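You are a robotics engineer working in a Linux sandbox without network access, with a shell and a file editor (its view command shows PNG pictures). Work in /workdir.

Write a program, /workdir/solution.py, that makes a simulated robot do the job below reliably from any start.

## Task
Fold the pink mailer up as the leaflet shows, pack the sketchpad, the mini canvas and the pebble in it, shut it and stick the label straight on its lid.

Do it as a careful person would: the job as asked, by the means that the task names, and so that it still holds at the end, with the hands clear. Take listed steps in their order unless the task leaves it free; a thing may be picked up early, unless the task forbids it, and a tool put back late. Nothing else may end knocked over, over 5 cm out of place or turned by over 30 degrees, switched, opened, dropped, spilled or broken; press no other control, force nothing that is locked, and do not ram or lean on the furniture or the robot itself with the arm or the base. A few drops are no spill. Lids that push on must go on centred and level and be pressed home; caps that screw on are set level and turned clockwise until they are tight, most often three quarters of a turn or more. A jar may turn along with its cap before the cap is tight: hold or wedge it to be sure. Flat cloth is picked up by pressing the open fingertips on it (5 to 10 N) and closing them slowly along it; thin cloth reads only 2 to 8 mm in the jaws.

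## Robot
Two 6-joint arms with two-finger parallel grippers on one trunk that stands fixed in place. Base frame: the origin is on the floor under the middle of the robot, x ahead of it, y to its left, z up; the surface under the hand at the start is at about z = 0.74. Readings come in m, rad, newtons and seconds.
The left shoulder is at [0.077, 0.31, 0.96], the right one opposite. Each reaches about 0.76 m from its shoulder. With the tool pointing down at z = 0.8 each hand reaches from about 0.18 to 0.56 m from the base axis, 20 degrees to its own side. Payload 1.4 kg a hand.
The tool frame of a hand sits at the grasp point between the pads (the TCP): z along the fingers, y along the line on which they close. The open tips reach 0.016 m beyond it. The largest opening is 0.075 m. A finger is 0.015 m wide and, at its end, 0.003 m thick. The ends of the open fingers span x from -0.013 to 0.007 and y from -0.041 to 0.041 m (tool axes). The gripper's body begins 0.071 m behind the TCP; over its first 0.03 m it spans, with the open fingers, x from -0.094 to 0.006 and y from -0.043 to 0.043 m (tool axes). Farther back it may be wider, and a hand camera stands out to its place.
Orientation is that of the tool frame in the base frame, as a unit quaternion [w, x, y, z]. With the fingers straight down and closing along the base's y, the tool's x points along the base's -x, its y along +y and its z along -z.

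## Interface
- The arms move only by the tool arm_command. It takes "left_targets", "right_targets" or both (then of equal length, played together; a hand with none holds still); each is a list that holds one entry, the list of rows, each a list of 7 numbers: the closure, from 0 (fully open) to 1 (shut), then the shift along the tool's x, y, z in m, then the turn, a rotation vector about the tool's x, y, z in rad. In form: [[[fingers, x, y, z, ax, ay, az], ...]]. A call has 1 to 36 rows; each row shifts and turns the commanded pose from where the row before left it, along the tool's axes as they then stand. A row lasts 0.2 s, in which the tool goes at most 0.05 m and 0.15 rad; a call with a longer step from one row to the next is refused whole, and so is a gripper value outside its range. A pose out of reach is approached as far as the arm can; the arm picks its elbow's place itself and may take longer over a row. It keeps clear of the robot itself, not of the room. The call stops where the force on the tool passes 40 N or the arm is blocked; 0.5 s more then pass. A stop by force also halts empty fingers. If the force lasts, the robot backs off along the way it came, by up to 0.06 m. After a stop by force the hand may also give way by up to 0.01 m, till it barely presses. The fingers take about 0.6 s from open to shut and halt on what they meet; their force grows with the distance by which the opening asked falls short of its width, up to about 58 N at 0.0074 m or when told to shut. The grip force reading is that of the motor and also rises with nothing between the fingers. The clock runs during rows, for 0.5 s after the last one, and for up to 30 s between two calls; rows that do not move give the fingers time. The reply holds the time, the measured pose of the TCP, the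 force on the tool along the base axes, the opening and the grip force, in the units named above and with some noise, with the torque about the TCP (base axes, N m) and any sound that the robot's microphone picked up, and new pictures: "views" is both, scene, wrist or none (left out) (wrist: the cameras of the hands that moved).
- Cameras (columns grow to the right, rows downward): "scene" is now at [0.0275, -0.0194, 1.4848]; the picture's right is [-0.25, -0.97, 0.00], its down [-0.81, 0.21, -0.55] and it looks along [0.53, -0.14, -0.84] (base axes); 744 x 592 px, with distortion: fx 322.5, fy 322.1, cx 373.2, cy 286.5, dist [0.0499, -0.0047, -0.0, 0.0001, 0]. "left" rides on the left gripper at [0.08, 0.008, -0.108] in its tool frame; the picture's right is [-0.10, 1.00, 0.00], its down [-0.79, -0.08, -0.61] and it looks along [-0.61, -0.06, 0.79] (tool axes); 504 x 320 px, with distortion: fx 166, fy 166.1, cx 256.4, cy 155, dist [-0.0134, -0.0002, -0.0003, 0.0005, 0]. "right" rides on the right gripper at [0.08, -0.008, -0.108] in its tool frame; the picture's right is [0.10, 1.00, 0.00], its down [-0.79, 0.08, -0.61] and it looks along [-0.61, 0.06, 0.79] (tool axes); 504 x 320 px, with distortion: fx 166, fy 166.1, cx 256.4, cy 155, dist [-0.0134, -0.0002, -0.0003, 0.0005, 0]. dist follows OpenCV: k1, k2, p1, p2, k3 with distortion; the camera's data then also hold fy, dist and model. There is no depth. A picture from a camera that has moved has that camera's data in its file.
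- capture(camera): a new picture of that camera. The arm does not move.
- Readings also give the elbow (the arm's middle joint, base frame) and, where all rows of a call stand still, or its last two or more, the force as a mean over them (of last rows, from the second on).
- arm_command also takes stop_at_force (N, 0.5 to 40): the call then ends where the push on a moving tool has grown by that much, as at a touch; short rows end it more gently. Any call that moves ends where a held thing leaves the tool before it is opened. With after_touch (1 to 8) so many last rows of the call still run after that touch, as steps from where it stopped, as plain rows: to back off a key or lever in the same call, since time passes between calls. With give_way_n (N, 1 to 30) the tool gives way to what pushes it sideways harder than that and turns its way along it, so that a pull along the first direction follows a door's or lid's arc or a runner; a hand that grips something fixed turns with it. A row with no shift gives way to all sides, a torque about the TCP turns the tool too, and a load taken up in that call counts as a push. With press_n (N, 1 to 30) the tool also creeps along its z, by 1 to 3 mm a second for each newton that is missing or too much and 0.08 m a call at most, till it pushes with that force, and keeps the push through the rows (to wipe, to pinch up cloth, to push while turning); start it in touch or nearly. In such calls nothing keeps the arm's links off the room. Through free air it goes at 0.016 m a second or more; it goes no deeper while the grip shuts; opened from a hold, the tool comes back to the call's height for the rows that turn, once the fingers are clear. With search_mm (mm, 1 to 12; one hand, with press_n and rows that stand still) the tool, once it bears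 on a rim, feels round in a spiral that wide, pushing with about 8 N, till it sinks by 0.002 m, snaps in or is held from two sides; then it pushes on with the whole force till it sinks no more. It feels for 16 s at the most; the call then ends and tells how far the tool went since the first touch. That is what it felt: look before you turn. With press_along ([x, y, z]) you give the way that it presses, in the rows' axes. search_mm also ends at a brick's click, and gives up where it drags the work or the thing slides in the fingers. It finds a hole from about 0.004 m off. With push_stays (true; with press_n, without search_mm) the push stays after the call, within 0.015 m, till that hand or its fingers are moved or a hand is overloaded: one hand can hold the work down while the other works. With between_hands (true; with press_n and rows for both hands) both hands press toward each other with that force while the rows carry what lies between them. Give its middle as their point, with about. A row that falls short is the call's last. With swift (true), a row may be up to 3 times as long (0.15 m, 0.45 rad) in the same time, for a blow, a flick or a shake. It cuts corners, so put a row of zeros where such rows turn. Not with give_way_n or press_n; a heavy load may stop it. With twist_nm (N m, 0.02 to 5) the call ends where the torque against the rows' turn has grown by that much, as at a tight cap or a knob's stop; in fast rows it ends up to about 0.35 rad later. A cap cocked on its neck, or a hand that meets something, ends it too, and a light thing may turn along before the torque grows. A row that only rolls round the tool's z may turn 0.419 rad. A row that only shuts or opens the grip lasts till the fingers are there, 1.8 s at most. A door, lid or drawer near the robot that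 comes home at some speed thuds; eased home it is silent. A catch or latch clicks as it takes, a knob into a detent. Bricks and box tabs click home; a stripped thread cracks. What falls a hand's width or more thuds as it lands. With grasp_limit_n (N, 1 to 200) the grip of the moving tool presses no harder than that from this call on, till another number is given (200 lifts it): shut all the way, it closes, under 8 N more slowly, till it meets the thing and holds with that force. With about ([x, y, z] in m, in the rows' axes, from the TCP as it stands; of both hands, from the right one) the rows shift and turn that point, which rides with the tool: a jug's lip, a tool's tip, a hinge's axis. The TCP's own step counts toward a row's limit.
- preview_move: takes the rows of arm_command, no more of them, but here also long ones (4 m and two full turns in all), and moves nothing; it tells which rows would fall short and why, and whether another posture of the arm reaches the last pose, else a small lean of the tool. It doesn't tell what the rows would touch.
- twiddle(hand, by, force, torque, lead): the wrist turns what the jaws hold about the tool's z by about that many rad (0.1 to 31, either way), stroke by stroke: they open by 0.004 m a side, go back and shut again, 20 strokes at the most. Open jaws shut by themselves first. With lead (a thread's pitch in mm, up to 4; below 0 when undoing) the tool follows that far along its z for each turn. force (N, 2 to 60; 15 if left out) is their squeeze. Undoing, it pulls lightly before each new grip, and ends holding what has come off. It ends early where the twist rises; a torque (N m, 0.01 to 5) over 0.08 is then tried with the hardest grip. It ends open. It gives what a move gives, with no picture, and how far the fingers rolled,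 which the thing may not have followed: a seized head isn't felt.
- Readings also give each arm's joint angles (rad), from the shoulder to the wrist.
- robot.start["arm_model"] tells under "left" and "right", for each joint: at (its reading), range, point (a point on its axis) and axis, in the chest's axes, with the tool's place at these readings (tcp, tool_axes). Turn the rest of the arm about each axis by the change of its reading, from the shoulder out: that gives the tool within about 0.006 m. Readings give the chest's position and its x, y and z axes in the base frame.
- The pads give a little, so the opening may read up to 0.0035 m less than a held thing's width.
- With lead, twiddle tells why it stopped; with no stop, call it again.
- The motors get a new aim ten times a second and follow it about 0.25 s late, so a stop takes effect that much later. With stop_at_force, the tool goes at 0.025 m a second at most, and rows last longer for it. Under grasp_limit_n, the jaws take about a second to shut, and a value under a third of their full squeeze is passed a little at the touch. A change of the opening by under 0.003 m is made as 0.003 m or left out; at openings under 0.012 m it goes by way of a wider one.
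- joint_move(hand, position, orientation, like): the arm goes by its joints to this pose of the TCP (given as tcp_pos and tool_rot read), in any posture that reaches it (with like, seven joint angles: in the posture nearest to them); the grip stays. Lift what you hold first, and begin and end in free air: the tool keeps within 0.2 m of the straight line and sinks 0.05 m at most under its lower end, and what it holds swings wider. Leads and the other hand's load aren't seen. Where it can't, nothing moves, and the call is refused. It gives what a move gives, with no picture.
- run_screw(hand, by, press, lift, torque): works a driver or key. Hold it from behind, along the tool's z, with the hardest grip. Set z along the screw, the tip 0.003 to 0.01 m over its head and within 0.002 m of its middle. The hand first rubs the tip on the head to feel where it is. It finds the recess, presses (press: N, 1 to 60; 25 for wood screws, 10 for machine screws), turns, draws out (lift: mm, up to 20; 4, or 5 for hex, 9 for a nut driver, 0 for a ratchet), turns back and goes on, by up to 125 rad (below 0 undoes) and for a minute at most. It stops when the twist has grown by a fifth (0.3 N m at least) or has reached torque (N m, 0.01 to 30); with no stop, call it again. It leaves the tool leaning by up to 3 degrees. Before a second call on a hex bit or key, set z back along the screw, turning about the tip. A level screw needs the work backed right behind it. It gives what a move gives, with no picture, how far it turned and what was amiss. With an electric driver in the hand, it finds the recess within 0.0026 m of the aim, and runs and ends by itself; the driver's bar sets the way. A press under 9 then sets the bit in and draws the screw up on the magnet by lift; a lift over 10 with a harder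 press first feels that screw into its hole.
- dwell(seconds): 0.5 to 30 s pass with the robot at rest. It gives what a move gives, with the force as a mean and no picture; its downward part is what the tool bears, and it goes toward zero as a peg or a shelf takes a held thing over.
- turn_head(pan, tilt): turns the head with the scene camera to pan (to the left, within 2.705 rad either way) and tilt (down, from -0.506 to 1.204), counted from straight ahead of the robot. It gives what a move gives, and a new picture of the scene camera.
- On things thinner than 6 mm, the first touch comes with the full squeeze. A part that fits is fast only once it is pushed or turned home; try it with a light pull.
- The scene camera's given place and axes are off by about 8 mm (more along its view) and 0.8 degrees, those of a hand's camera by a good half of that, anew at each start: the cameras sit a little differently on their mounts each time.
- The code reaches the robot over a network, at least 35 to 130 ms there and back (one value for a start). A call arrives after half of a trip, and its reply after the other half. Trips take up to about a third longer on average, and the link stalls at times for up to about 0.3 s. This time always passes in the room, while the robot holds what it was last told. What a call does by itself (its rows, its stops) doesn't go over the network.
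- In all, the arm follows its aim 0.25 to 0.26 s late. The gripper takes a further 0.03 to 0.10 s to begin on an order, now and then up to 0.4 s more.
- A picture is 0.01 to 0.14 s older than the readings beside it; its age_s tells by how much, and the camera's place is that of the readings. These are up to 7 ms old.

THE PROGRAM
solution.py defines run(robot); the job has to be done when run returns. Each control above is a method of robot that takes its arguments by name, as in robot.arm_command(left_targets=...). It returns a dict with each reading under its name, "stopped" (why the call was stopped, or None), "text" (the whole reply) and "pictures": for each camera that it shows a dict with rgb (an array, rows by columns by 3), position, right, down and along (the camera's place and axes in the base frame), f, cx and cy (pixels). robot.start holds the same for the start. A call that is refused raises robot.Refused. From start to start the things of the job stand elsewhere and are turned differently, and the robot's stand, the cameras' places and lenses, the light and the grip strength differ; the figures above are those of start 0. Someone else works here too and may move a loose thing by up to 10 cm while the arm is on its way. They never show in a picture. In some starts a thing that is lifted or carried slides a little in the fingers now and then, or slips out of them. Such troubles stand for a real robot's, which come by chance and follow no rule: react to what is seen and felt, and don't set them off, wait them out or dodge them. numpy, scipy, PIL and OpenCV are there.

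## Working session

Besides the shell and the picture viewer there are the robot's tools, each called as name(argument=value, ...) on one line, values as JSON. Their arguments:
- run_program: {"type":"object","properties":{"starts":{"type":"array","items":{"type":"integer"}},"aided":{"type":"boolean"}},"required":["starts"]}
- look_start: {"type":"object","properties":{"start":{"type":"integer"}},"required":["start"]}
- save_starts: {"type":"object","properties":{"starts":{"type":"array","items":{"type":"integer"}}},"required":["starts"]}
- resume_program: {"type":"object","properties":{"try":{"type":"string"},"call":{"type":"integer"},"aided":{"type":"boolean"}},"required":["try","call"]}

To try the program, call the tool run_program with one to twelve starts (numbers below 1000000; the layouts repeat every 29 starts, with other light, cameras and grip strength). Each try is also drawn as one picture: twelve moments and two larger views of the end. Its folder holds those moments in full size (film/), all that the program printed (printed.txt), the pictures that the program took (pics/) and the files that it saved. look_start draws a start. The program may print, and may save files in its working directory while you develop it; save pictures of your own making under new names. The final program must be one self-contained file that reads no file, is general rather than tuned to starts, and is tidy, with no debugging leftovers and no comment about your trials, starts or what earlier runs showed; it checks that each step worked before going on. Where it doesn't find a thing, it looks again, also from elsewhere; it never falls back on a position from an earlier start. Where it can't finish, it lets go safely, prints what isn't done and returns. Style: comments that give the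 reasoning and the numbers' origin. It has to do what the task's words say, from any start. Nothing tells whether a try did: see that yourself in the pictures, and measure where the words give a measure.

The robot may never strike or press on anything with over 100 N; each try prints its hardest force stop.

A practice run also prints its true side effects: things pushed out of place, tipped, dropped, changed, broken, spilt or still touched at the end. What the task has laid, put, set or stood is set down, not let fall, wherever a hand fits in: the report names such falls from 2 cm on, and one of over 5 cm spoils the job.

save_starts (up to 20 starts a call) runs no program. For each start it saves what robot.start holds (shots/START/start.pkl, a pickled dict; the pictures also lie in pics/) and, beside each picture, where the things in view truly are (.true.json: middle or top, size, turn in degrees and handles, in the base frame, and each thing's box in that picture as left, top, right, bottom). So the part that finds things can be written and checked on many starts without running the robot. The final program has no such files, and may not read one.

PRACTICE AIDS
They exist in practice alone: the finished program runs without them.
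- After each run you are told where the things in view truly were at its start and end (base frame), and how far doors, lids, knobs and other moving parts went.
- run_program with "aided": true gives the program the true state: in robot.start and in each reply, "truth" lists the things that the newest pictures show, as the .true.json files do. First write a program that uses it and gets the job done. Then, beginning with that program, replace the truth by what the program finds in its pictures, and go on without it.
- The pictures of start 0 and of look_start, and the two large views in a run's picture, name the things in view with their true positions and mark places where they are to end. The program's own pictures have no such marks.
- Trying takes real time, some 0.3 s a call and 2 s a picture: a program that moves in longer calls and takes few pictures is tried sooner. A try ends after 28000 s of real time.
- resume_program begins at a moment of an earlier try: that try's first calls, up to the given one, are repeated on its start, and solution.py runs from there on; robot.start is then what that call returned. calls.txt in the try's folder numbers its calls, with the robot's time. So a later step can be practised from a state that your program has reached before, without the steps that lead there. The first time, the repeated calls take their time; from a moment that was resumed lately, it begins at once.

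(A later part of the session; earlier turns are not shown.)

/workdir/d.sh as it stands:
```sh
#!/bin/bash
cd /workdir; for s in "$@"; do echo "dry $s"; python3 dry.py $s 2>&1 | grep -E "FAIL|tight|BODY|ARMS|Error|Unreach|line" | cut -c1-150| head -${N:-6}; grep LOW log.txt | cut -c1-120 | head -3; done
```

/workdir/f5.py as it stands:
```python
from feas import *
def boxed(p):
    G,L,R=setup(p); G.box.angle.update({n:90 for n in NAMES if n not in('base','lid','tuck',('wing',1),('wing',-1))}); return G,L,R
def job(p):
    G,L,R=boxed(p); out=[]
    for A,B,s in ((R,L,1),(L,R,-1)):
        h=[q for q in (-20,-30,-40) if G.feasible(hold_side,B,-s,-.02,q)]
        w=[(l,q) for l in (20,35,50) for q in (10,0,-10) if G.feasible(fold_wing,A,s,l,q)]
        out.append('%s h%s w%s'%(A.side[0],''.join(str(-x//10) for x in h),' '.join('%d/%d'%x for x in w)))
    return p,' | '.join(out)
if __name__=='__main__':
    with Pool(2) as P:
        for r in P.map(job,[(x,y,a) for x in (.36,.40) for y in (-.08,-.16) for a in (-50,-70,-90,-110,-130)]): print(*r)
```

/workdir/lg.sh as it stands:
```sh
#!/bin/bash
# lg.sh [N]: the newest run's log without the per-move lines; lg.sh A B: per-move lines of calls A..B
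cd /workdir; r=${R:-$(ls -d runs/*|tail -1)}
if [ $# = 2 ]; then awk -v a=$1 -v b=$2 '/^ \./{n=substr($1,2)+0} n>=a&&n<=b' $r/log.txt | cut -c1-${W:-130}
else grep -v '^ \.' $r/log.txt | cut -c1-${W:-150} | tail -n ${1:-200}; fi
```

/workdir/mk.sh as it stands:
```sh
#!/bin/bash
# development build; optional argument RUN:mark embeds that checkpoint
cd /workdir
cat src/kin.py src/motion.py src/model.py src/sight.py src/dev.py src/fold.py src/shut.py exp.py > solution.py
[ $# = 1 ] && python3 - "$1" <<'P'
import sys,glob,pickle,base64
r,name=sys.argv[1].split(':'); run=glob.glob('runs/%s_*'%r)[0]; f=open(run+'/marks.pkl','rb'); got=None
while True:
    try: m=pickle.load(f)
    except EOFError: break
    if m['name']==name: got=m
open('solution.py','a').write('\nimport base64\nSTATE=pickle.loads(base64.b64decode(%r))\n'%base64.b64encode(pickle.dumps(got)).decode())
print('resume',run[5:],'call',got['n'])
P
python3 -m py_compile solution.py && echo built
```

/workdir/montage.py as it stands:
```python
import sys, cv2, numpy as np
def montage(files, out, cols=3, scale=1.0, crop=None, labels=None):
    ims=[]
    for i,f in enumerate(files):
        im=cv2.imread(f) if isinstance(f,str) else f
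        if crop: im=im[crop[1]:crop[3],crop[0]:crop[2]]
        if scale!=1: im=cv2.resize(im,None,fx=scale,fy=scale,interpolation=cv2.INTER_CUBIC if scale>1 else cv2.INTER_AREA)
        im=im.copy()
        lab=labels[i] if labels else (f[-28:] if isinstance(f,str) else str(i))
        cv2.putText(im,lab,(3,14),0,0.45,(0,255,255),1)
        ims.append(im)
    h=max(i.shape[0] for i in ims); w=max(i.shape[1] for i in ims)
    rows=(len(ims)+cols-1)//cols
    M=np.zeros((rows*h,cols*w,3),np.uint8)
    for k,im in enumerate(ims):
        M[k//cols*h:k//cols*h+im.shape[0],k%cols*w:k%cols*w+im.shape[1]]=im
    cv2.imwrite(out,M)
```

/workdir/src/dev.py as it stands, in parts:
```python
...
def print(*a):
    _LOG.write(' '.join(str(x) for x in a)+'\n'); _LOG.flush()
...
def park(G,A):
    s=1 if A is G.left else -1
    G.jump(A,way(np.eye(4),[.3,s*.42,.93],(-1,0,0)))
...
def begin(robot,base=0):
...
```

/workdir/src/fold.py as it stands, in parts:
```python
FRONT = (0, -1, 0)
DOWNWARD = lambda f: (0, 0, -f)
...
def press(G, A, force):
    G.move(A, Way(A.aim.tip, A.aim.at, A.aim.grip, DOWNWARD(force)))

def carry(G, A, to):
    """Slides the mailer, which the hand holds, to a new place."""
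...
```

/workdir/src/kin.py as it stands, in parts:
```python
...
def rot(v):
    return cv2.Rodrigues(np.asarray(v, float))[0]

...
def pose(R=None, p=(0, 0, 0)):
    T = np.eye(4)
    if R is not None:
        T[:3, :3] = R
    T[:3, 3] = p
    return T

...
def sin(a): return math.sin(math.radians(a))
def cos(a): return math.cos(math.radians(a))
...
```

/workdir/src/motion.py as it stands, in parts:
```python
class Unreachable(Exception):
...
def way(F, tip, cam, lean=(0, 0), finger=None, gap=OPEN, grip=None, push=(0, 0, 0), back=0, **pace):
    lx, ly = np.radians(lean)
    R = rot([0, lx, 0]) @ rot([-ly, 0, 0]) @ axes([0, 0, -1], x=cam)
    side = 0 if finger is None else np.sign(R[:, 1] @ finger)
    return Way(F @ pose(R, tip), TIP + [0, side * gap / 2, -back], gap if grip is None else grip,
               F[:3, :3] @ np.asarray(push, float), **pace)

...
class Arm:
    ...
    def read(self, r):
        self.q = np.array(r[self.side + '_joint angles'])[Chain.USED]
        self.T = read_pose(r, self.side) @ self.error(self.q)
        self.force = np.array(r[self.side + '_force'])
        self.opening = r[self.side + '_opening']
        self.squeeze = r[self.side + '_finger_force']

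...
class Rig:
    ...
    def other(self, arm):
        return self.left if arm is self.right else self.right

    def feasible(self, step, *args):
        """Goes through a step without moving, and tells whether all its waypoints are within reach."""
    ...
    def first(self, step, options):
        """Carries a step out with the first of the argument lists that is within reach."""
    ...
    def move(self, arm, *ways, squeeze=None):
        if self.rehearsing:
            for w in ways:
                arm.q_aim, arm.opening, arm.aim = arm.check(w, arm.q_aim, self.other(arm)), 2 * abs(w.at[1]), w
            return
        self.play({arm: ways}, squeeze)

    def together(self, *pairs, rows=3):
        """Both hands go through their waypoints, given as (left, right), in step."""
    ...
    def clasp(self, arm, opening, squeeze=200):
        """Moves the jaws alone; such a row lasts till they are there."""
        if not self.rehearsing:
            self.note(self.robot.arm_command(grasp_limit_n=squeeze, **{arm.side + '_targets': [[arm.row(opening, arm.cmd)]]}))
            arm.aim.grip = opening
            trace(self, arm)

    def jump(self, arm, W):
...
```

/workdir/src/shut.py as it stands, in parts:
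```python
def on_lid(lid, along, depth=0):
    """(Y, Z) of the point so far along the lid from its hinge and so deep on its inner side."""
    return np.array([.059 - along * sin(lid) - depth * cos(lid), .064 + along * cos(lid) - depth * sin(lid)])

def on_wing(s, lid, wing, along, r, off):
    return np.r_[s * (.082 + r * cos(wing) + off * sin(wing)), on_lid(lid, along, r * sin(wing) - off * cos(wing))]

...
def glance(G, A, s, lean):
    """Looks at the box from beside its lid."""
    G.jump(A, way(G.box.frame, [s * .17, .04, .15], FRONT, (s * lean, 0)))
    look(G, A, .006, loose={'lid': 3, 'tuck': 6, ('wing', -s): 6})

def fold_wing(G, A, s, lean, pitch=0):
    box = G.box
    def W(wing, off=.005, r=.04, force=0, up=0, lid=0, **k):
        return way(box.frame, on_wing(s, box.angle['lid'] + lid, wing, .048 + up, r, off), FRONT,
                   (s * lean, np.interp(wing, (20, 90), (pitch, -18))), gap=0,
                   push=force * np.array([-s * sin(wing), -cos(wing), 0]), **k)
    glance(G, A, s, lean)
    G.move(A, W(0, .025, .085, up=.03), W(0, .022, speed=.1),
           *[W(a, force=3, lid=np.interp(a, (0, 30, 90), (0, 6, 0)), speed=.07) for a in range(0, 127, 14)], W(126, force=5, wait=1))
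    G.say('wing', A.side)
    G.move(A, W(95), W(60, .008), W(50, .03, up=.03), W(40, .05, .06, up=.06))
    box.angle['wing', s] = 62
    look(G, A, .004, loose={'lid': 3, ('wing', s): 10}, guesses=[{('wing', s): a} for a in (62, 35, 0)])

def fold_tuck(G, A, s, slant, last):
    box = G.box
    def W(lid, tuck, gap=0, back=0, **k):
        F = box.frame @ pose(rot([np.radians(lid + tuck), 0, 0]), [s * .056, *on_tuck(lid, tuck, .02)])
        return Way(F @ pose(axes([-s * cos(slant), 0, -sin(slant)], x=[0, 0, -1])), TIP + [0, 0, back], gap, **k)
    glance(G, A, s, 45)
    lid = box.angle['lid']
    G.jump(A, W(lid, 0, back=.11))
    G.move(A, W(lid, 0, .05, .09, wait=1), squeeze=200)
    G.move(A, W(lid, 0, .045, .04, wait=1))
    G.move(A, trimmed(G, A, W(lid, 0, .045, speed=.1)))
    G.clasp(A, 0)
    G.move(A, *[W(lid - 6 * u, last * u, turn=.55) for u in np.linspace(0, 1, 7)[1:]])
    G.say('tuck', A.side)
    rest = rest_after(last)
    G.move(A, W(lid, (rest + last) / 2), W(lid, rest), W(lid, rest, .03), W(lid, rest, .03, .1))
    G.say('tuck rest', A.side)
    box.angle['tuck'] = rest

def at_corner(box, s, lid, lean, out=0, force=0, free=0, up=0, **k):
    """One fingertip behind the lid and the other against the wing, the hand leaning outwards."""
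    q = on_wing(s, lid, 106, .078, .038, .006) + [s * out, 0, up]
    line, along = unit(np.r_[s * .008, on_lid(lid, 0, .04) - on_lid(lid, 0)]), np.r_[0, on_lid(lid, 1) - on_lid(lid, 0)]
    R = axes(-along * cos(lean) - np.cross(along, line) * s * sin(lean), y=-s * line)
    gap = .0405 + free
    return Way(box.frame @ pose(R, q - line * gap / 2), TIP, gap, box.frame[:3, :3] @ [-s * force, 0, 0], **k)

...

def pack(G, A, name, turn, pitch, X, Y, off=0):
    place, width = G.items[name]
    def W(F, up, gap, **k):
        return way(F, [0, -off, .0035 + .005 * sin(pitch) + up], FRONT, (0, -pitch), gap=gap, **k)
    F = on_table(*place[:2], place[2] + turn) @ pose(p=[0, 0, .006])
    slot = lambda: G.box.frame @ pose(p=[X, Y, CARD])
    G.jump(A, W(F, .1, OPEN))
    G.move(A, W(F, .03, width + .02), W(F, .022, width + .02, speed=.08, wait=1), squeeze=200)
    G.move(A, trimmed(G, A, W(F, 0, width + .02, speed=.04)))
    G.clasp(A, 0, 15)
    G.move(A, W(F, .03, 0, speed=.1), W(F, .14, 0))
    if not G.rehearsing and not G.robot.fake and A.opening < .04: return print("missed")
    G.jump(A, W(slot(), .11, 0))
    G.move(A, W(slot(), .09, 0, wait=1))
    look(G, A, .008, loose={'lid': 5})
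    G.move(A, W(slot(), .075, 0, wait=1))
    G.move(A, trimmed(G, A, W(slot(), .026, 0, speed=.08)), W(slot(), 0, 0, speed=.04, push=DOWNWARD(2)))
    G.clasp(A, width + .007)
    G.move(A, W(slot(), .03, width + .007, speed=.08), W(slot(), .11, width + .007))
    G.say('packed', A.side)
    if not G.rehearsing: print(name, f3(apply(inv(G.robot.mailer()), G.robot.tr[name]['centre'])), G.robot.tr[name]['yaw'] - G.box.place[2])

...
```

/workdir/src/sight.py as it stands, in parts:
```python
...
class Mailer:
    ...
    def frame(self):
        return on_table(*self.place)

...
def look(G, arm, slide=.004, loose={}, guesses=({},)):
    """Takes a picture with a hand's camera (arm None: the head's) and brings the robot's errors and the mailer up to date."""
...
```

View /workdir/m1.png

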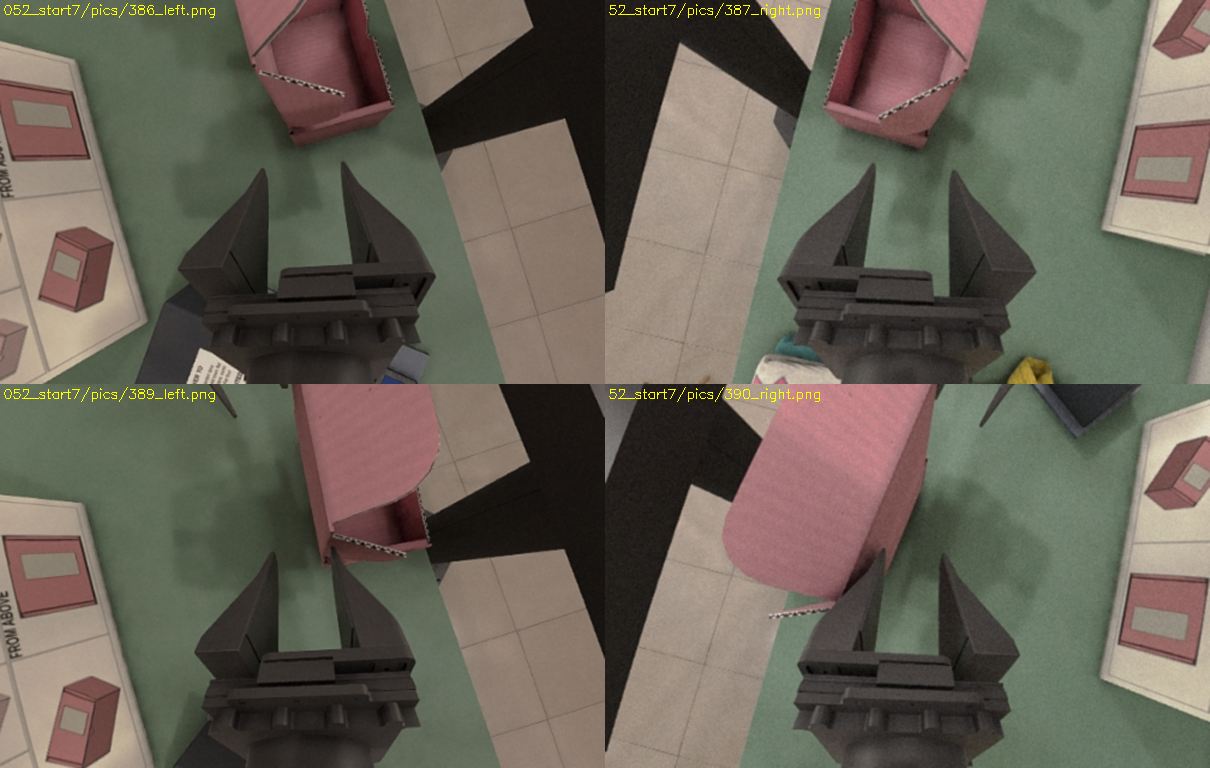

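```bash
cd /workdir && cat f8.py
```

```text
from f5 import *
def corner(box,s,lid,lean,inset,cam,along=.078,skew=0,wing=95):
    p=np.r_[s*(.0835-inset),on_lid(lid,along+skew,-.002)]; q=on_wing(s,lid,wing,along,.036,.003)
    line=unit(q-p); up=np.r_[0,on_lid(lid,1)-on_lid(lid,0)]; up=unit(up-line*(up@line)); out=np.cross(line,up); out*=np.sign(out[0]*s)
    R=axes(-(up*cos(lean)+out*sin(lean)),y=line*s*cam)
    return Way(box.frame@pose(R,(p+q)/2),TIP,np.linalg.norm(q-p))
def job(p):
    G,L,R=boxed(p); out=[]
    for A,s in ((L,-1),(R,1)):
      for inset in (.01,.035):
        for cam in (1,-1):
          o=[]
          for lid in (0,28,55):
            ok=[l for l in range(0,91,15) if G.feasible(lambda G:G.jump(A,corner(G.box,s,lid,l,inset,cam)))]
            o.append('%d-%d'%(min(ok),max(ok)) if ok else '-')
          out.append('%s%d%+d %s'%(A.side[0],inset*1000,cam,'/'.join(o)))
    return p,' | '.join(out)
if __name__=='__main__':
    G,L,R=boxed((.4,0,-90)); print([corner(G.box,s,0,30,.01,1).tip[:3,0].round(2) for s in (-1,1)])
    with Pool(2) as P:
        for r in P.map(job,[(x,y,a) for x in (.34,.38,.42) for y in (-.06,-.16) for a in (-90,)]): print(*r)
```

```bash
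cd /workdir && cat f5.py feas.py; nproc
```

```text
from feas import *
def boxed(p):
    G,L,R=setup(p); G.box.angle.update({n:90 for n in NAMES if n not in('base','lid','tuck',('wing',1),('wing',-1))}); return G,L,R
def job(p):
    G,L,R=boxed(p); out=[]
    for A,B,s in ((R,L,1),(L,R,-1)):
        h=[q for q in (-20,-30,-40) if G.feasible(hold_side,B,-s,-.02,q)]
        w=[(l,q) for l in (20,35,50) for q in (10,0,-10) if G.feasible(fold_wing,A,s,l,q)]
        out.append('%s h%s w%s'%(A.side[0],''.join(str(-x//10) for x in h),' '.join('%d/%d'%x for x in w)))
    return p,' | '.join(out)
if __name__=='__main__':
    with Pool(2) as P:
        for r in P.map(job,[(x,y,a) for x in (.36,.40) for y in (-.08,-.16) for a in (-50,-70,-90,-110,-130)]): print(*r)
import sys,os,itertools
from multiprocessing import Pool
import dry
g={}; exec(open('solution.py').read(),g); globals().update({k:v for k,v in g.items() if k not in('print','__builtins__')})
def setup(p):
    robot=Rec(dry.Fake(7,False)); G=Rig(robot); L,R=G.arms; park(G,L); park(G,R); G.box=Mailer(*p)
    for s in (-1,1):
        G.box.angle.update({('front ear',s):78,('back ear',s):78,('outer',s):44,('inner',s):20})
    return G,L,R
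def span(G,A,s,t):
    def one(G,w,pitch):
        Y,Z=on_wall(t,w,.036,.036)
        G.jump(A,way(G.box.frame,[s*.0905,Y,Z],FRONT,(0,pitch),gap=0,push=DOWNWARD(6)))
    a=[p for p in range(-60,61,5) if G.feasible(one,0,p)]; b=[p for p in range(-60,61,5) if G.feasible(one,90,p)]
    if not a or not b: return '-'
    return '%d..%d'%((min(a),max(b)) if t<0 else (max(a),min(b)))
def job(p):
    G,L,R=setup(p)
    return '%s front R %s L %s back R %s L %s'%(p,span(G,R,1,-1),span(G,L,-1,-1),span(G,R,1,1),span(G,L,-1,1))
if __name__=='__main__':
    with Pool(4) as P:
        for r in P.map(job,[(x,y,a) for x in (.37,.41) for y in (-.14,-.2) for a in (-70,-90,-110,-125)]): print(r)
2
```

```bash
cd /workdir && python3 - <<'P'
s=open('src/shut.py').read()
a=s.index('def at_corner'); b=s.index('def pack')
new='''def at_pinch(box, s, lean, lid, X, depth, gap, along=.07, push=(0, 0, 0), **k):
    """The waypoint with the front finger's pad so deep on the lid's inner side and the other finger behind the lid."""
    F = box.frame @ pose(rot([math.radians(lid), 0, 0]), [0, *on_lid(0, 0)])
    w = way(F, [s * X, -depth, along], (-s, 0, 0), (s * lean, 0), FRONT, gap, **k)
    w.push = box.frame[:3, :3] @ np.asarray(push, float)
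    return w

def pinch_wing(G, A, s, lean):
    box = G.box
    def W(wing, off=.005, r=.04, force=0, lid=0, along=.07, **k):
        return at_pinch(box, s, lean, box.angle['lid'] + lid, .082 + r * cos(wing) + off * sin(wing), r * sin(wing) - off * cos(wing), .062,
                        along, force * np.array([-s * sin(wing), -cos(wing), 0]), **k)
    w0 = box.angle['wing', s]
    G.jump(A, W(w0, .04, .075, along=.1))
    G.move(A, W(w0, .04, .075, along=.095, wait=1), squeeze=200)
    look(G, A, .006, loose={'lid': 3, 'tuck': 6, ('wing', -s): 6, ('wing', s): 6})
    w0, lid = box.angle['wing', s], box.angle['lid']
    G.move(A, W(w0, .025, speed=.1), *[W(a, force=3, lid=np.interp(a, (0, 30, 90), (0, 6, 0)), speed=.07) for a in np.linspace(w0, 105, 8)],
           at_pinch(box, s, lean, lid, .04, .046, .062, push=(-2 * s, 0, 0), speed=.06, wait=1))
    G.say('passed', A.side)
    G.move(A, at_pinch(box, s, lean, lid, .04, .046, .05, wait=1))
    G.clasp(A, 0, 12)
    G.move(A, at_pinch(box, s, lean, lid, .04, .046, .0475, grip=0, push=DOWNWARD(6)))
    G.say('pinched', A.side)
    box.angle['wing', s] = 122

def lower_lid(G, A, s, lean, slant, pitch):
    box, B = G.box, G.other(A)
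    held = lambda lid, X=.04, depth=.046, gap=.0475, along=.07, **k: at_pinch(box, s, lean, lid, X, depth, gap, along, **k)
    finger = lambda point, **k: way(box.frame, point, FRONT, (-s * slant, pitch), gap=0, **k)
    push = lambda lid, wing, off=.004, force=3, along=.07, **k: finger(on_wing(-s, lid, wing, along, .036, off), push=(s * force, 0, 0), **k)
    on_top = lambda lid, X=.05, off=.003, **k: finger(np.r_[-s * X, on_lid(lid, .09, -off)], **k)
    lid, wing = box.angle['lid'], box.angle['wing', -s]
    G.jump(B, push(lid, wing, .05, 0, .085))
    look(G, B, .004, loose={'lid': 3, 'tuck': 6, ('wing', -s): 6})
    lid, wing = box.angle['lid'], box.angle['wing', -s]
    G.move(B, push(lid, wing, .02, 0), *[push(lid, a, speed=.07) for a in np.linspace(wing, 106, 4)])
    G.say('pushed', B.side)
    order = 1 if A is G.left else -1
    G.together(*[(held(a, grip=0, push=DOWNWARD(7)), push(a, 106))[::order] for a in np.linspace(lid, 48, 5)[1:]])
    G.say('lowered', B.side)
    G.move(B, push(48, 85, .006, 0, .075), on_top(48, .1, .012), on_top(48, .05, .012), on_top(48, speed=.05, push=DOWNWARD(2)))
    G.move(A, held(48, grip=0), held(48, depth=.05, gap=.06, wait=1), held(48, .085, .05, .06, .11, speed=.08), held(48, .13, .05, .06, .16), squeeze=200)
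    G.say('let', A.side)
    G.move(B, *[on_top(a, push=DOWNWARD(3), speed=.07) for a in (58, 70)])
    G.say('seventy', A.side)
    G.move(B, on_top(55, speed=.07), on_top(35, off=.02), on_top(35, .12, .04))
    G.say('rest', A.side)
    box.angle.update({'lid': 45, ('wing', -1): 88, ('wing', 1): 88})

'''
open('src/shut.py','w').write(s[:a]+new+s[b:])
P
./mk.sh; cat > f9.py <<'E'
from f5 import *
def job(p):
    out=[]
    for k,s in ((0,-1),(1,1)):
        G,L,R=boxed(p); A,B=G.arms[k],G.arms[1-k]; G.box.angle['wing',-s]=60
        h=[q for q in (-25,-35,-45) if G.feasible(hold_side,B,-s,-.025,q)]
        def both(G,l):
            pinch_wing(G,A,s,l)
        def arc(G,l):
            G.jump(A,at_pinch(G.box,s,l,0,.04,.046,.0475)); G.move(A,*[at_pinch(G.box,s,l,a,.04,.046,.0475,push=DOWNWARD(7)) for a in (24,48)])
        a=[l for l in (30,40,50) if G.feasible(arc,l)]
        w=[l for l in a if G.feasible(both,l)]
        o=[]
        if a:
            l=min(a,key=lambda x:abs(x-40))
            def low(G,sl,q):
                G.jump(A,at_pinch(G.box,s,l,0,.04,.046,.0475)); lower_lid(G,A,s,l,sl,q)
            o=[(sl,q) for sl in (25,40) for q in (0,-20) if G.feasible(low,sl,q)]
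        out.append('%s hold%s arc%s sweep%s low %s'%(A.side[0],''.join(str(-x//10) for x in h),''.join(str(x//10) for x in a),''.join(str(x//10) for x in w),' '.join('%d/%d'%x for x in o)))
    return p,' | '.join(out)
if __name__=='__main__':
    with Pool(2) as P:
        for r in P.map(job,[(x,y,a) for x in (.37,.41) for y in (-.07,-.15) for a in (-60,-75,-90,-105,-120)]): print(*r)
E
time python3 f9.py
```

```text
built
(0.37, -0.07, -60) l hold234 arc sweep low  | r hold3 arc345 sweep low 25/0 25/-20 40/0 40/-20
(0.37, -0.07, -75) l hold234 arc sweep low  | r hold3 arc345 sweep low 25/0 25/-20 40/0 40/-20
(0.37, -0.07, -90) l hold3 arc sweep low  | r hold23 arc345 sweep345 low 25/0 25/-20 40/0 40/-20
(0.37, -0.07, -105) l hold3 arc345 sweep low 25/0 25/-20 40/0 40/-20 | r hold234 arc sweep low 
(0.37, -0.07, -120) l hold3 arc345 sweep low 25/0 25/-20 40/0 40/-20 | r hold234 arc sweep low 
(0.37, -0.15, -60) l hold234 arc sweep low  | r hold3 arc34 sweep low 25/0 25/-20 40/0 40/-20
(0.37, -0.15, -75) l hold234 arc sweep low  | r hold3 arc345 sweep low 25/0 25/-20 40/0 40/-20
(0.37, -0.15, -90) l hold3 arc sweep low  | r hold23 arc345 sweep3 low 25/0 25/-20 40/0 40/-20
(0.37, -0.15, -105) l hold3 arc34 sweep low 25/0 25/-20 40/0 40/-20 | r hold234 arc sweep low 
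(0.37, -0.15, -120) l hold3 arc5 sweep low 25/0 25/-20 40/0 40/-20 | r hold234 arc sweep low 
(0.41, -0.07, -60) l hold234 arc sweep low  | r hold234 arc3 sweep low 25/0 25/-20 40/0 40/-20
(0.41, -0.07, -75) l hold234 arc sweep low  | r hold234 arc345 sweep low 25/0 25/-20 40/0 40/-20
(0.41, -0.07, -90) l hold234 arc sweep low  | r hold234 arc345 sweep345 low 25/0 25/-20 40/0 40/-20
(0.41, -0.07, -105) l hold234 arc345 sweep low 25/0 25/-20 40/0 40/-20 | r hold234 arc sweep low 
(0.41, -0.07, -120) l hold234 arc sweep low  | r hold234 arc sweep low 
(0.41, -0.15, -60) l hold234 arc sweep low  | r hold234 arc3 sweep low 25/0 25/-20 40/0 40/-20
(0.41, -0.15, -75) l hold234 arc sweep low  | r hold234 arc345 sweep low 25/0 25/-20 40/0 40/-20
(0.41, -0.15, -90) l hold234 arc sweep low  | r hold234 arc345 sweep low 25/0 25/-20 40/0 40/-20
(0.41, -0.15, -105) l hold234 arc345 sweep low 25/0 25/-20 40/0 40/-20 | r hold234 arc345 sweep345 low 25/-20 40/-20
(0.41, -0.15, -120) l hold234 arc sweep low  | r hold234 arc sweep low 
real	0m7.169s
user	0m12.278s
sys	0m0.395s
```

```bash
cd /workdir && cat > exp.py <<'E'
@guarded
def run(robot):
    G=begin(robot); L,R=G.arms; G.quiet=True
    let=G.first(hold_side,[(R,1,-.025,p,(.44,-.18,-80)) for p in (-35,-32)])
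    G.first(fold_tuck,[(L,-1,sl,a) for a in (122,115,108) for sl in (0,10)])
    park(G,L); carry(G,R,(.41,-.14,-75)); press(G,R,8)
    G.first(fold_wing,[(L,-1,a) for a in (50,45)])
    park(G,L); let(); park(G,R); G.mark('wing1')
    let=G.first(hold_side,[(L,-1,-.025,p,(.41,-.1,-93)) for p in (-35,-30,-40)])
    G.first(pinch_wing,[(R,1,a) for a in (40,)])
    let(); G.mark('pinched')
    G.first(lower_lid,[(R,1,40,sl,q) for sl in (35,25) for q in (-10,-20,0)])
    park(G,L); park(G,R); G.mark('lowered')
    let=G.first(brace,[(R,1,a) for a in (25,40)])
    G.first(push_tuck,[(L,-.025,-1,-a) for a in (20,35)])
    park(G,L); let(); park(G,R); G.say('end')
E
./mk.sh 052:calibrated; timeout 200 ./d.sh 7; grep -v '^ \.' log.txt | grep -v ' m='
```

```text
resume 052_start7 call 278
built
dry 7
hold_side ['right', 1, -0.025, -35, (0.44, -0.18, -80)]
  no [-1, 0, 122] joint limit
  no [-1, 10, 122] left hand: [ 0.48  -0.099  0.908]
fold_tuck ['left', -1, 0, 115]
fold_wing ['left', -1, 50]
MARK wing1 305
hold_side ['left', -1, -0.025, -35, (0.41, -0.1, -93)]
pinch_wing ['right', 1, 40]
MARK pinched 320
lower_lid ['right', 1, 40, 35, -10]
MARK lowered 334
brace ['right', 1, 25]
  no [-0.025, -1, -20] left hand: [ 0.382 -0.072  0.953]
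push_tuck ['left', -0.025, -1, -35]
MARK end 351
real 1
```

resume_program(try="052_start7", call=278, aided=true)

```text
start 7: the program ran to its end; ended at 574 s after 82 calls; force stops 0; side effects: mailer lid is still touched; picture: runs/053_start7/film.png
truly, at the start (base frame, m): pink mailer middle [0.429, -0.146, 0.741], turned -77.0 degrees; sketchpad middle [0.447, 0.382, 0.754], turned -40.0 degrees; pink mailer inside top [0.433, -0.145, 0.743], turned -77.0 degrees; mini canvas middle [0.537, 0.363, 0.754], turned -124.0 degrees; pebble middle [0.487, 0.3, 0.755], turned 52.0 degrees; label middle [0.614, 0.251, 0.821], turned -128.0 degrees; pink mailer left front ear middle [0.316, -0.053, 0.741], turned to -0.0 degrees (shut 90.0, open 0.0); pink mailer left wall top middle [0.394, 0.01, 0.741], turned to 0.0 degrees (shut 90.0, open 0.0); pink mailer left inner wall middle [0.386, 0.043, 0.741], turned to 0.0 degrees (shut 90.0, open 0.0); pink mailer left outer wall middle [0.401, -0.024, 0.741], turned to -0.0 degrees (shut 90.0, open 0.0); pink mailer front wall middle [0.341, -0.166, 0.741], turned to 0.0 degrees (shut 90.0, open 0.0); pink mailer left back ear middle [0.49, -0.013, 0.741], turned to 0.0 degrees (shut 90.0, open 0.0); pink mailer back wall middle [0.518, -0.126, 0.741], turned to -0.0 degrees (shut 90.0, open 0.0); pink mailer right front ear middle [0.368, -0.279, 0.741], turned to -0.0 degrees (shut 90.0, open 0.0); pink mailer left lid wing middle [0.581, -0.003, 0.741], turned to 0.0 degrees (shut 90.0, open 0.0); pink mailer right outer wall middle [0.457, -0.268, 0.741], turned to -0.0 degrees (shut 90.0, open 0.0)
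truly, at the end (base frame, m): sketchpad middle [0.447, 0.382, 0.754], turned -40.0 degrees; mini canvas middle [0.537, 0.363, 0.754], turned -124.0 degrees; pebble middle [0.487, 0.3, 0.755], turned 52.0 degrees; label middle [0.614, 0.251, 0.821], turned -128.0 degrees; folded white t-shirt middle [0.437, -0.57, 0.771], turned -89.0 degrees; folded teal t-shirt middle [0.447, -0.565, 0.75], turned -91.0 degrees; pink mailer right lid wing middle [0.195, -0.184, 0.819], turned to 32.1 degrees (shut 90.0, open 0.0); pink mailer right wall top middle [0.201, -0.172, 0.764], turned to 94.1 degrees (shut 90.0, open 0.0); pink mailer right outer wall middle [0.218, -0.175, 0.738], turned to 89.6 degrees (shut 90.0, open 0.0); small grey board middle [0.559, 0.294, 0.743], turned -128.0 degrees; pink mailer lid middle [0.203, -0.082, 0.829], turned to 22.5 degrees (shut 90.0, open 0.0); pink mailer back wall middle [0.268, -0.082, 0.77], turned to 90.2 degrees (shut 90.0, open 0.0); pink mailer tuck flap middle [0.133, -0.082, 0.877], turned to -2.3 degrees (shut 90.0, open 0.0); label feeder middle [0.646, 0.225, 0.783], turned -128.0 degrees; pink mailer left lid wing middle [0.203, 0.023, 0.83], turned to -4.1 degrees (shut 90.0, open 0.0); pink mailer front wall middle [0.169, -0.082, 0.705], turned to 89.5 degrees (shut 90.0, open 0.0)
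truly, parts that move: pink mailer left front ear turns from 90 (shut) to 0 (open) degrees: -0 at the start, -0 to 89.7 on the way, 89.5 at the end; pink mailer left wall top turns from 90 (shut) to 0 (open) degrees: 0 at the start, 0 to 87.7 on the way, 87.6 at the end; pink mailer left inner wall turns from 90 (shut) to 0 (open) degrees: 0 at the start, 0 to 93.3 on the way, 91.7 at the end; pink mailer left outer wall turns from 90 (shut) to 0 (open) degrees: -0 at the start, -0 to 90.2 on the way, 89.6 at the end; pink mailer front wall turns from 90 (shut) to 0 (open) degrees: 0 at the start, 0 to 89.5 on the way, 89.5 at the end; pink mailer left back ear turns from 90 (shut) to 0 (open) degrees: 0 at the start, 0 to 89.5 on the way, 89.5 at the end; pink mailer back wall turns from 90 (shut) to 0 (open) degrees: -0 at the start, -0 to 91.2 on the way, 90.2 at the end; pink mailer right front ear turns from 90 (shut) to 0 (open) degrees: -0 at the start, -0 to 90 on the way, 89.5 at the end
```

```bash
cd /workdir; W=170 ./lg.sh
```

```text
hold_side ['right', 1, -0.025, -35, (0.44, -0.18, -80)]
look3 r  144/49 dm[-2 7 -0] d[-0 0 2][0 0 -0][0 2 -0] q[4 -1 -0 -3 -13 -18] lid=1(0) tuck=-2(-1) Rw=0(-1)
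fold_tuck ['left', -1, 0, 115]
look9 l  171/22 dm[-1 6 1] d[0 -1 -1][-0 0 -0][-1 1 1] q[-17 3 1 25 -6 -2] lid=1 tuck=-0 Rw=-2(-1)
tuck RLW=-1 TF=109 m=[444 -184 742]/-81.0/0
tuck rest L=1 RLW=-1 m=[443 -184 741]/-81.0/0
fold_wing ['left', -1, 50]
look24 l  89/20 dm[-3 6 1] d[0 0 -0][-0 0 -0][-2 -2 -1] q[-17 2 1 26 -5 -1] lid=2(1) tuck=63 Rw=-2(-1)
wing L=12 LLW=15 RLW=-1 TF=54 m=[408 -149 742]/-75.0/0
look28 l  70/12 dm[-2 6 0] d[-0 -0 -0][-0 0 -0][-5 0 3] q[-17 2 1 27 -5 -0] lid=5(3) Lw=6(4)
MARK wing1 309
hold_side ['left', -1, -0.025, -35, (0.41, -0.1, -93)]
look34 l  136/44 dm[-2 7 0] d[0 0 -0][0 -0 0][-0 3 1] q[-17 2 2 26 -4 -0] lid=2(1) tuck=52(50) Lw=6(4)
pinch_wing ['right', 1, 40]
look41 r  91/14 dm[-4 7 0] d[-1 1 1][-0 -0 -0][-3 4 -0] q[6 0 1 -7 -13 -19] lid=2(3) tuck=51 Lw=6(4) Rw=-2(-1)
passed LLW=4 RLW=62 TF=55 m=[407 -103 741]/-95.0/0
SLIP
pinched L=6 LLW=4 RLW=2 TF=54 m=[404 -105 741]/-96.0/0
MARK pinched 327
lower_lid ['right', 1, 40, 35, -10]
look51 l BAD 9/78 dm[22 7 1] d[-0 0 -0][0 -0 0][-1 -1 0] q[-17 2 1 27 -4 -0] lid=2(2) tuck=51(-6) Lw=6(-3) Rw=122(4)
pushed L=3 RLW=6 TF=-6 m=[377 -108 742]/-91.0/0
lowered L=51 LLW=-7 RLW=3 TF=-6 m=[380 -102 741]/-91.0/0
let L=27 LLW=-4 RLW=22 TF=-6 m=[364 -102 741]/-93.0/0
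seventy L=28 LLW=-4 RLW=22 TF=-5 m=[338 -99 741]/-83.0/0
rest L=26 LLW=-4 RLW=22 TF=-5 m=[338 -99 741]/-83.0/0
MARK lowered 342
brace ['right', 1, 25]
push_tuck ['left', -0.025, -1, -35]
look70 l BAD 0/92 dm[73 -16 -9] d[0 0 0][0 0 0][0 0 0] q[-17 2 1 27 -4 -0] lid=45(26) tuck=51(-4) Lw=88(-4) Rw=88(36)
bent L=27 LLW=-4 RLW=32 m=[310 -83 748]/-83.0/14
entered L=25 LLW=-4 m=[262 -85 725]/-90.0/41
shut L=23 LLW=-4 m=[240 -82 713]/-90.0/34
left L=23 LLW=-4 RLW=32 m=[239 -82 713]/-90.0/34
end L=22 RLW=32 TF=-2 m=[236 -82 712]/-90.0/33
MARK end 360
real 268
```

```bash
cd /workdir && ./lg.sh 22 29; ./lg.sh 39 48; R=runs/052_start7 ./lg.sh 54 59;  ls runs/053_start7/pics/*.png | sed 's/.*\///' | tr '\n' ' '
```

```text
 .22 r [84 -28 37] e [1 -4 -3] [-1 -0 -0] F [1 2 6] g8.7/55  
fold_wing ['left', -1, 50]
 .23 l [-177 39 156] e [2 3 6] [1 -0 0] F [0 1 1] g30.0/0  
look24 l  89/20 dm[-3 6 1] d[0 0 -0][-0 0 -0][-2 -2 -1] q[-17 2 1 26 -5 -1] lid=2(1) tuck=63 Rw=-2(-1)
 .25 l [-62 56 133] e [6 30 22] [5 -3 4] F [-3 1 0] g0.0/43  
wing L=12 LLW=15 RLW=-1 TF=54 m=[408 -149 742]/-75.0/0
 .27 l [-162 67 172] e [0 1 0] [0 0 0] F [1 1 -0] g0.0/42  
look28 l  70/12 dm[-2 6 0] d[-0 -0 -0][-0 0 -0][-5 0 3] q[-17 2 1 27 -5 -0] lid=5(3) Lw=6(4)
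 .29 l [-573 52 186] e [1 -2 -4] [-1 -0 -0] F [1 -0 -1] g0.0/42  
 .39 r [152 130 169] e [2 -1 2] [1 -0 0] F [-0 -2 -0] g34.8/0  
 .40 r [150 99 160] e [-1 -0 -0] [-0 0 0] F [1 -0 -0] g61.7/0  
look41 r  91/14 dm[-4 7 0] d[-1 1 1][-0 -0 -0][-3 4 -0] q[6 0 1 -7 -13 -19] lid=2(3) tuck=51 Lw=6(4) Rw=-2(-1)
 .42 r [31 5 131] e [-3 -4 -1] [-1 0 0] F [-0 1 0] g61.7/0  
passed LLW=4 RLW=62 TF=55 m=[407 -103 741]/-95.0/0
 .44 r [34 9 131] e [-1 -1 -1] [-0 -0 0] F [-1 1 -0] g50.0/0  
 .45 r [34 10 132] e [-1 0 -1] [-0 -0 -0] F [-2 1 1] g46.5/12  
SLIP
 .47 r [42 23 116] e [9 10 -16] [3 -4 -1] F [-3 6 1] g3.6/12  
pinched L=6 LLW=4 RLW=2 TF=54 m=[404 -105 741]/-96.0/0
 .54 l [-177 40 156] e [2 3 6] [1 -0 0] F [0 -1 1] g30.0/0  
look55 l  96/9 dm[-1 7 2] d[-0 -0 0][-0 0 -0][-3 -1 -0] q[-16 2 3 26 -4 -0] lid=1(1) tuck=63 Rw=55(55)
 .56 l [-66 31 123] e [6 11 11] [2 -2 1] F [-3 -2 0] g0.0/41  
wing L=-4 LLW=132 TF=55 m=[412 -151 742]/-77.0/0
 .58 l [-171 52 172] e [-1 1 -0] [0 0 -0] F [1 0 -1] g0.0/42  
look59 l  69/11 dm[-1 8 2] d[0 1 0][-0 -0 0][1 -0 0] q[-17 1 3 26 -4 -1] lid=-1(-1) Lw=64(67)
334_right.png 340_left.png 348_left.png 350_left.png 356_left.png 358_left.png 360_left.png 367_left.png 374_right.png 376_right.png 381_right.png 385_left.png 387_left.png 389_left.png 392_right.png 394_right.png 396_right.png 404_left.png 407_left.png 409_left.png 411_left.png 413_left.png 417_scene.png 
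```

```bash
cd /workdir && python3 -c "
from montage import montage
r='runs/053_start7/pics/'
montage([r+x+'.png' for x in ('358_left','374_right','376_right','381_right')]+['runs/052_start7/pics/374_left.png','runs/053_start7/pics/356_left.png'],'m1.png',2,1.2)"
```

```text
(no output)
```

View /workdir/m1.png

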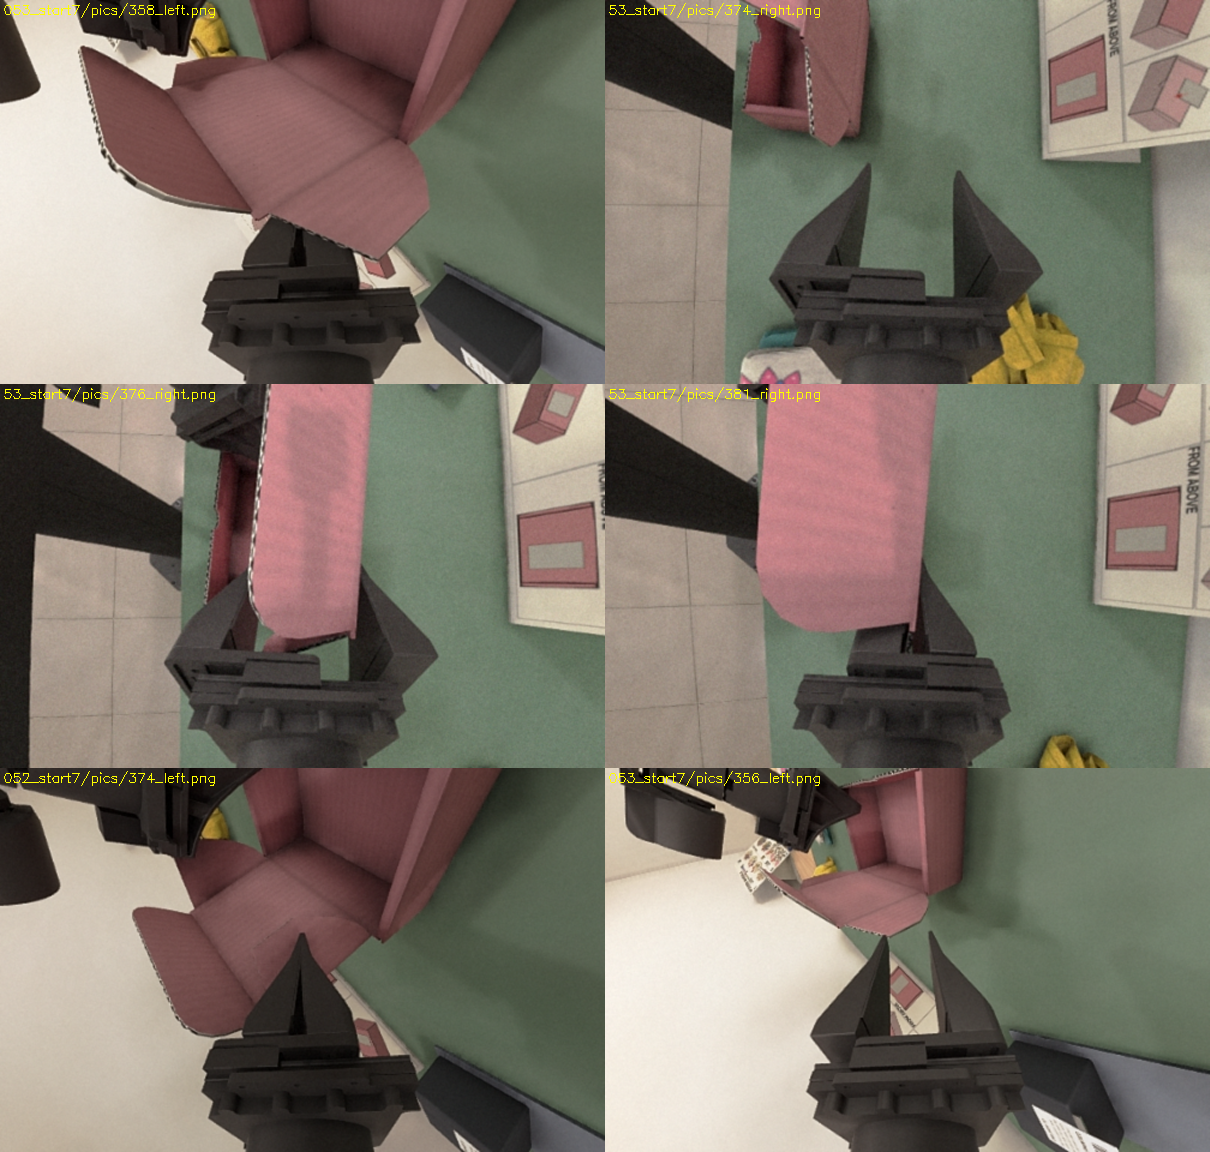

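```bash
cd /workdir && python3 - <<'P'
s=open('src/shut.py').read()
a=s.index('def fold_wing'); b=s.index('def fold_tuck')
s=s[:a]+'''def sweep(first, last):
    """The wing's angles on its way, each with the lid's yield and the force that it takes there."""
    fresh = first < 15
    return [dict(wing=a, lid=fresh * np.interp(a, (0, 24, 50, 90), (2, 12, 7, 0)), speed=.07,
                 force=np.interp(a, (0, 24, 50, 100), (2, 5.5, 4, 3.5) if fresh else (1, 2, 3, 3.5)))
            for a in np.linspace(first, last, 2 + round((last - first) / 14))]

def fold_wing(G, A, s, lean, pitch=0):
    box = G.box
    def W(wing, off=.005, r=.042, force=0, up=0, lid=0, **k):
        return way(box.frame, on_wing(s, box.angle['lid'] + lid, wing, .048 + up, r, off), FRONT,
                   (s * lean, np.interp(wing, (50, 105), (pitch, -18))), gap=0,
                   push=force * np.array([-s * sin(wing), -cos(wing), 0]), **k)
    glance(G, A, s, lean)
    w0 = box.angle['wing', s]
    G.move(A, W(w0, .025, .085, up=.03), W(w0, .022, speed=.1), *[W(**k) for k in sweep(w0, 126)], W(126, force=5, wait=1))
    G.say('wing', A.side)
    G.move(A, W(95), W(60, .008), W(50, .03, up=.03), W(40, .05, .06, up=.06))
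    box.angle['wing', s] = 62
    look(G, A, .004, loose={'lid': 3, ('wing', s): 10}, guesses=[{('wing', s): a} for a in (62, 35, 0)])

'''+s[b:]
a=s.index('def pinch_wing'); b=s.index('def lower_lid')
s=s[:a]+'''def pinch_wing(G, A, s, lean):
    box = G.box
    def W(wing, off=.005, r=.04, force=0, lid=0, up=0, **k):
        return at_pinch(box, s, lean, box.angle['lid'] + lid, .082 + r * cos(wing) + off * sin(wing), r * sin(wing) - off * cos(wing), .062,
                        np.interp(wing, (40, 100), (.054, .07)) + up, force * np.array([-s * sin(wing), -cos(wing), 0]), **k)
    w0 = box.angle['wing', s]
    G.jump(A, W(w0, .04, .075, up=.045))
    G.move(A, W(w0, .04, .075, up=.04, wait=1), squeeze=200)
    look(G, A, .006, loose={'lid': 3, 'tuck': 6, ('wing', -s): 6, ('wing', s): 6})
    w0, lid = box.angle['wing', s], box.angle['lid']
    V = lambda X, depth=.047, gap=.046, **k: at_pinch(box, s, lean, lid, X, depth, gap, **k)
    G.move(A, W(w0, .025, speed=.1), *[W(**k) for k in sweep(w0, 108)], V(.066, .044, push=(-3 * s, 0, 0), wait=2))
    G.say('narrow', A.side)
    G.move(A, V(.042, push=(-5 * s, 0, 0), speed=.06, wait=1), V(.04, wait=1))
    G.say('passed', A.side)
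    G.clasp(A, 0, 12)
    G.move(A, V(.04, .045, grip=0, push=DOWNWARD(6)))
    G.say('pinched', A.side)
    if not G.rehearsing and not G.robot.fake and A.opening < .02:
        raise Unreachable('slipped')
    box.angle['wing', s] = 122

'''+s[b:]
s=s.replace("X=.04, depth=.046, gap=.0475, along=.07, **k: at_pinch","X=.04, depth=.045, gap=.046, along=.07, **k: at_pinch")
open('src/shut.py','w').write(s)
P
./mk.sh 052:calibrated; timeout 200 ./d.sh 7; grep -v '^ \.' log.txt | grep -v ' m='
```

```text
resume 052_start7 call 278
built
dry 7
hold_side ['right', 1, -0.025, -35, (0.44, -0.18, -80)]
  no [-1, 0, 122] joint limit
  no [-1, 10, 122] left hand: [ 0.48  -0.099  0.908]
fold_tuck ['left', -1, 0, 115]
fold_wing ['left', -1, 50]
MARK wing1 305
hold_side ['left', -1, -0.025, -35, (0.41, -0.1, -93)]
pinch_wing ['right', 1, 40]
MARK pinched 321
lower_lid ['right', 1, 40, 35, -10]
MARK lowered 335
brace ['right', 1, 25]
  no [-0.025, -1, -20] left hand: [ 0.382 -0.072  0.953]
push_tuck ['left', -0.025, -1, -35]
MARK end 352
real 1
```

resume_program(try="052_start7", call=278, aided=true)

```text
start 7: the program ran to its end; ended at 572 s after 82 calls; force stops 0; side effects: mailer lid is still touched; picture: runs/054_start7/film.png
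truly, at the start (base frame, m): pink mailer middle [0.429, -0.146, 0.741], turned -77.0 degrees; sketchpad middle [0.447, 0.382, 0.754], turned -40.0 degrees; pink mailer inside top [0.433, -0.145, 0.743], turned -77.0 degrees; mini canvas middle [0.537, 0.363, 0.754], turned -124.0 degrees; pebble middle [0.487, 0.3, 0.755], turned 52.0 degrees; label middle [0.614, 0.251, 0.821], turned -128.0 degrees; pink mailer left front ear middle [0.316, -0.053, 0.741], turned to -0.0 degrees (shut 90.0, open 0.0); pink mailer left wall top middle [0.394, 0.01, 0.741], turned to 0.0 degrees (shut 90.0, open 0.0); pink mailer left inner wall middle [0.386, 0.043, 0.741], turned to 0.0 degrees (shut 90.0, open 0.0); pink mailer left outer wall middle [0.401, -0.024, 0.741], turned to -0.0 degrees (shut 90.0, open 0.0); pink mailer front wall middle [0.341, -0.166, 0.741], turned to 0.0 degrees (shut 90.0, open 0.0); pink mailer left back ear middle [0.49, -0.013, 0.741], turned to 0.0 degrees (shut 90.0, open 0.0); pink mailer back wall middle [0.518, -0.126, 0.741], turned to -0.0 degrees (shut 90.0, open 0.0); pink mailer right front ear middle [0.368, -0.279, 0.741], turned to -0.0 degrees (shut 90.0, open 0.0); pink mailer left lid wing middle [0.581, -0.003, 0.741], turned to 0.0 degrees (shut 90.0, open 0.0); pink mailer right outer wall middle [0.457, -0.268, 0.741], turned to -0.0 degrees (shut 90.0, open 0.0)
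truly, at the end (base frame, m): pink mailer middle [0.284, -0.426, 0.742], turned 31.0 degrees; sketchpad middle [0.447, 0.382, 0.754], turned -40.0 degrees; mini canvas middle [0.537, 0.363, 0.754], turned -124.0 degrees; pebble middle [0.487, 0.3, 0.755], turned 52.0 degrees; label middle [0.614, 0.251, 0.821], turned -128.0 degrees; pink mailer tuck flap middle [0.226, -0.432, 0.916], turned to 43.2 degrees (shut 90.0, open 0.0); pink mailer right lid wing middle [0.303, -0.374, 0.865], turned to 102.4 degrees (shut 90.0, open 0.0); pink mailer lid middle [0.227, -0.393, 0.846], turned to 19.7 degrees (shut 90.0, open 0.0); pink mailer right wall top middle [0.337, -0.382, 0.827], turned to 91.1 degrees (shut 90.0, open 0.0); pink mailer right inner wall middle [0.344, -0.384, 0.797], turned to 88.3 degrees (shut 90.0, open 0.0); pink mailer right outer wall middle [0.35, -0.38, 0.799], turned to 89.6 degrees (shut 90.0, open 0.0); pink mailer front wall middle [0.301, -0.478, 0.781], turned to 89.5 degrees (shut 90.0, open 0.0); pink mailer back wall middle [0.246, -0.375, 0.762], turned to 90.5 degrees (shut 90.0, open 0.0); pink mailer left wall top middle [0.189, -0.471, 0.776], turned to 87.1 degrees (shut 90.0, open 0.0); pink mailer left inner wall middle [0.202, -0.469, 0.748], turned to 92.2 degrees (shut 90.0, open 0.0); pink mailer left front ear middle [0.215, -0.499, 0.75], turned to 89.5 degrees (shut 90.0, open 0.0)
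truly, parts that move: pink mailer left front ear turns from 90 (shut) to 0 (open) degrees: -0 at the start, -0 to 89.8 on the way, 89.5 at the end; pink mailer left wall top turns from 90 (shut) to 0 (open) degrees: 0 at the start, 0 to 87.6 on the way, 87.1 at the end; pink mailer left inner wall turns from 90 (shut) to 0 (open) degrees: 0 at the start, 0 to 93.3 on the way, 92.2 at the end; pink mailer left outer wall turns from 90 (shut) to 0 (open) degrees: -0 at the start, -0 to 90.3 on the way, 89.6 at the end; pink mailer front wall turns from 90 (shut) to 0 (open) degrees: 0 at the start, 0 to 89.5 on the way, 89.5 at the end; pink mailer left back ear turns from 90 (shut) to 0 (open) degrees: 0 at the start, 0 to 0 on the way, 0 at the end; pink mailer back wall turns from 90 (shut) to 0 (open) degrees: -0 at the start, -0 to 91.2 on the way, 90.5 at the end; pink mailer right front ear turns from 90 (shut) to 0 (open) degrees: -0 at the start, -0 to 89.8 on the way, 89.5 at the end
```

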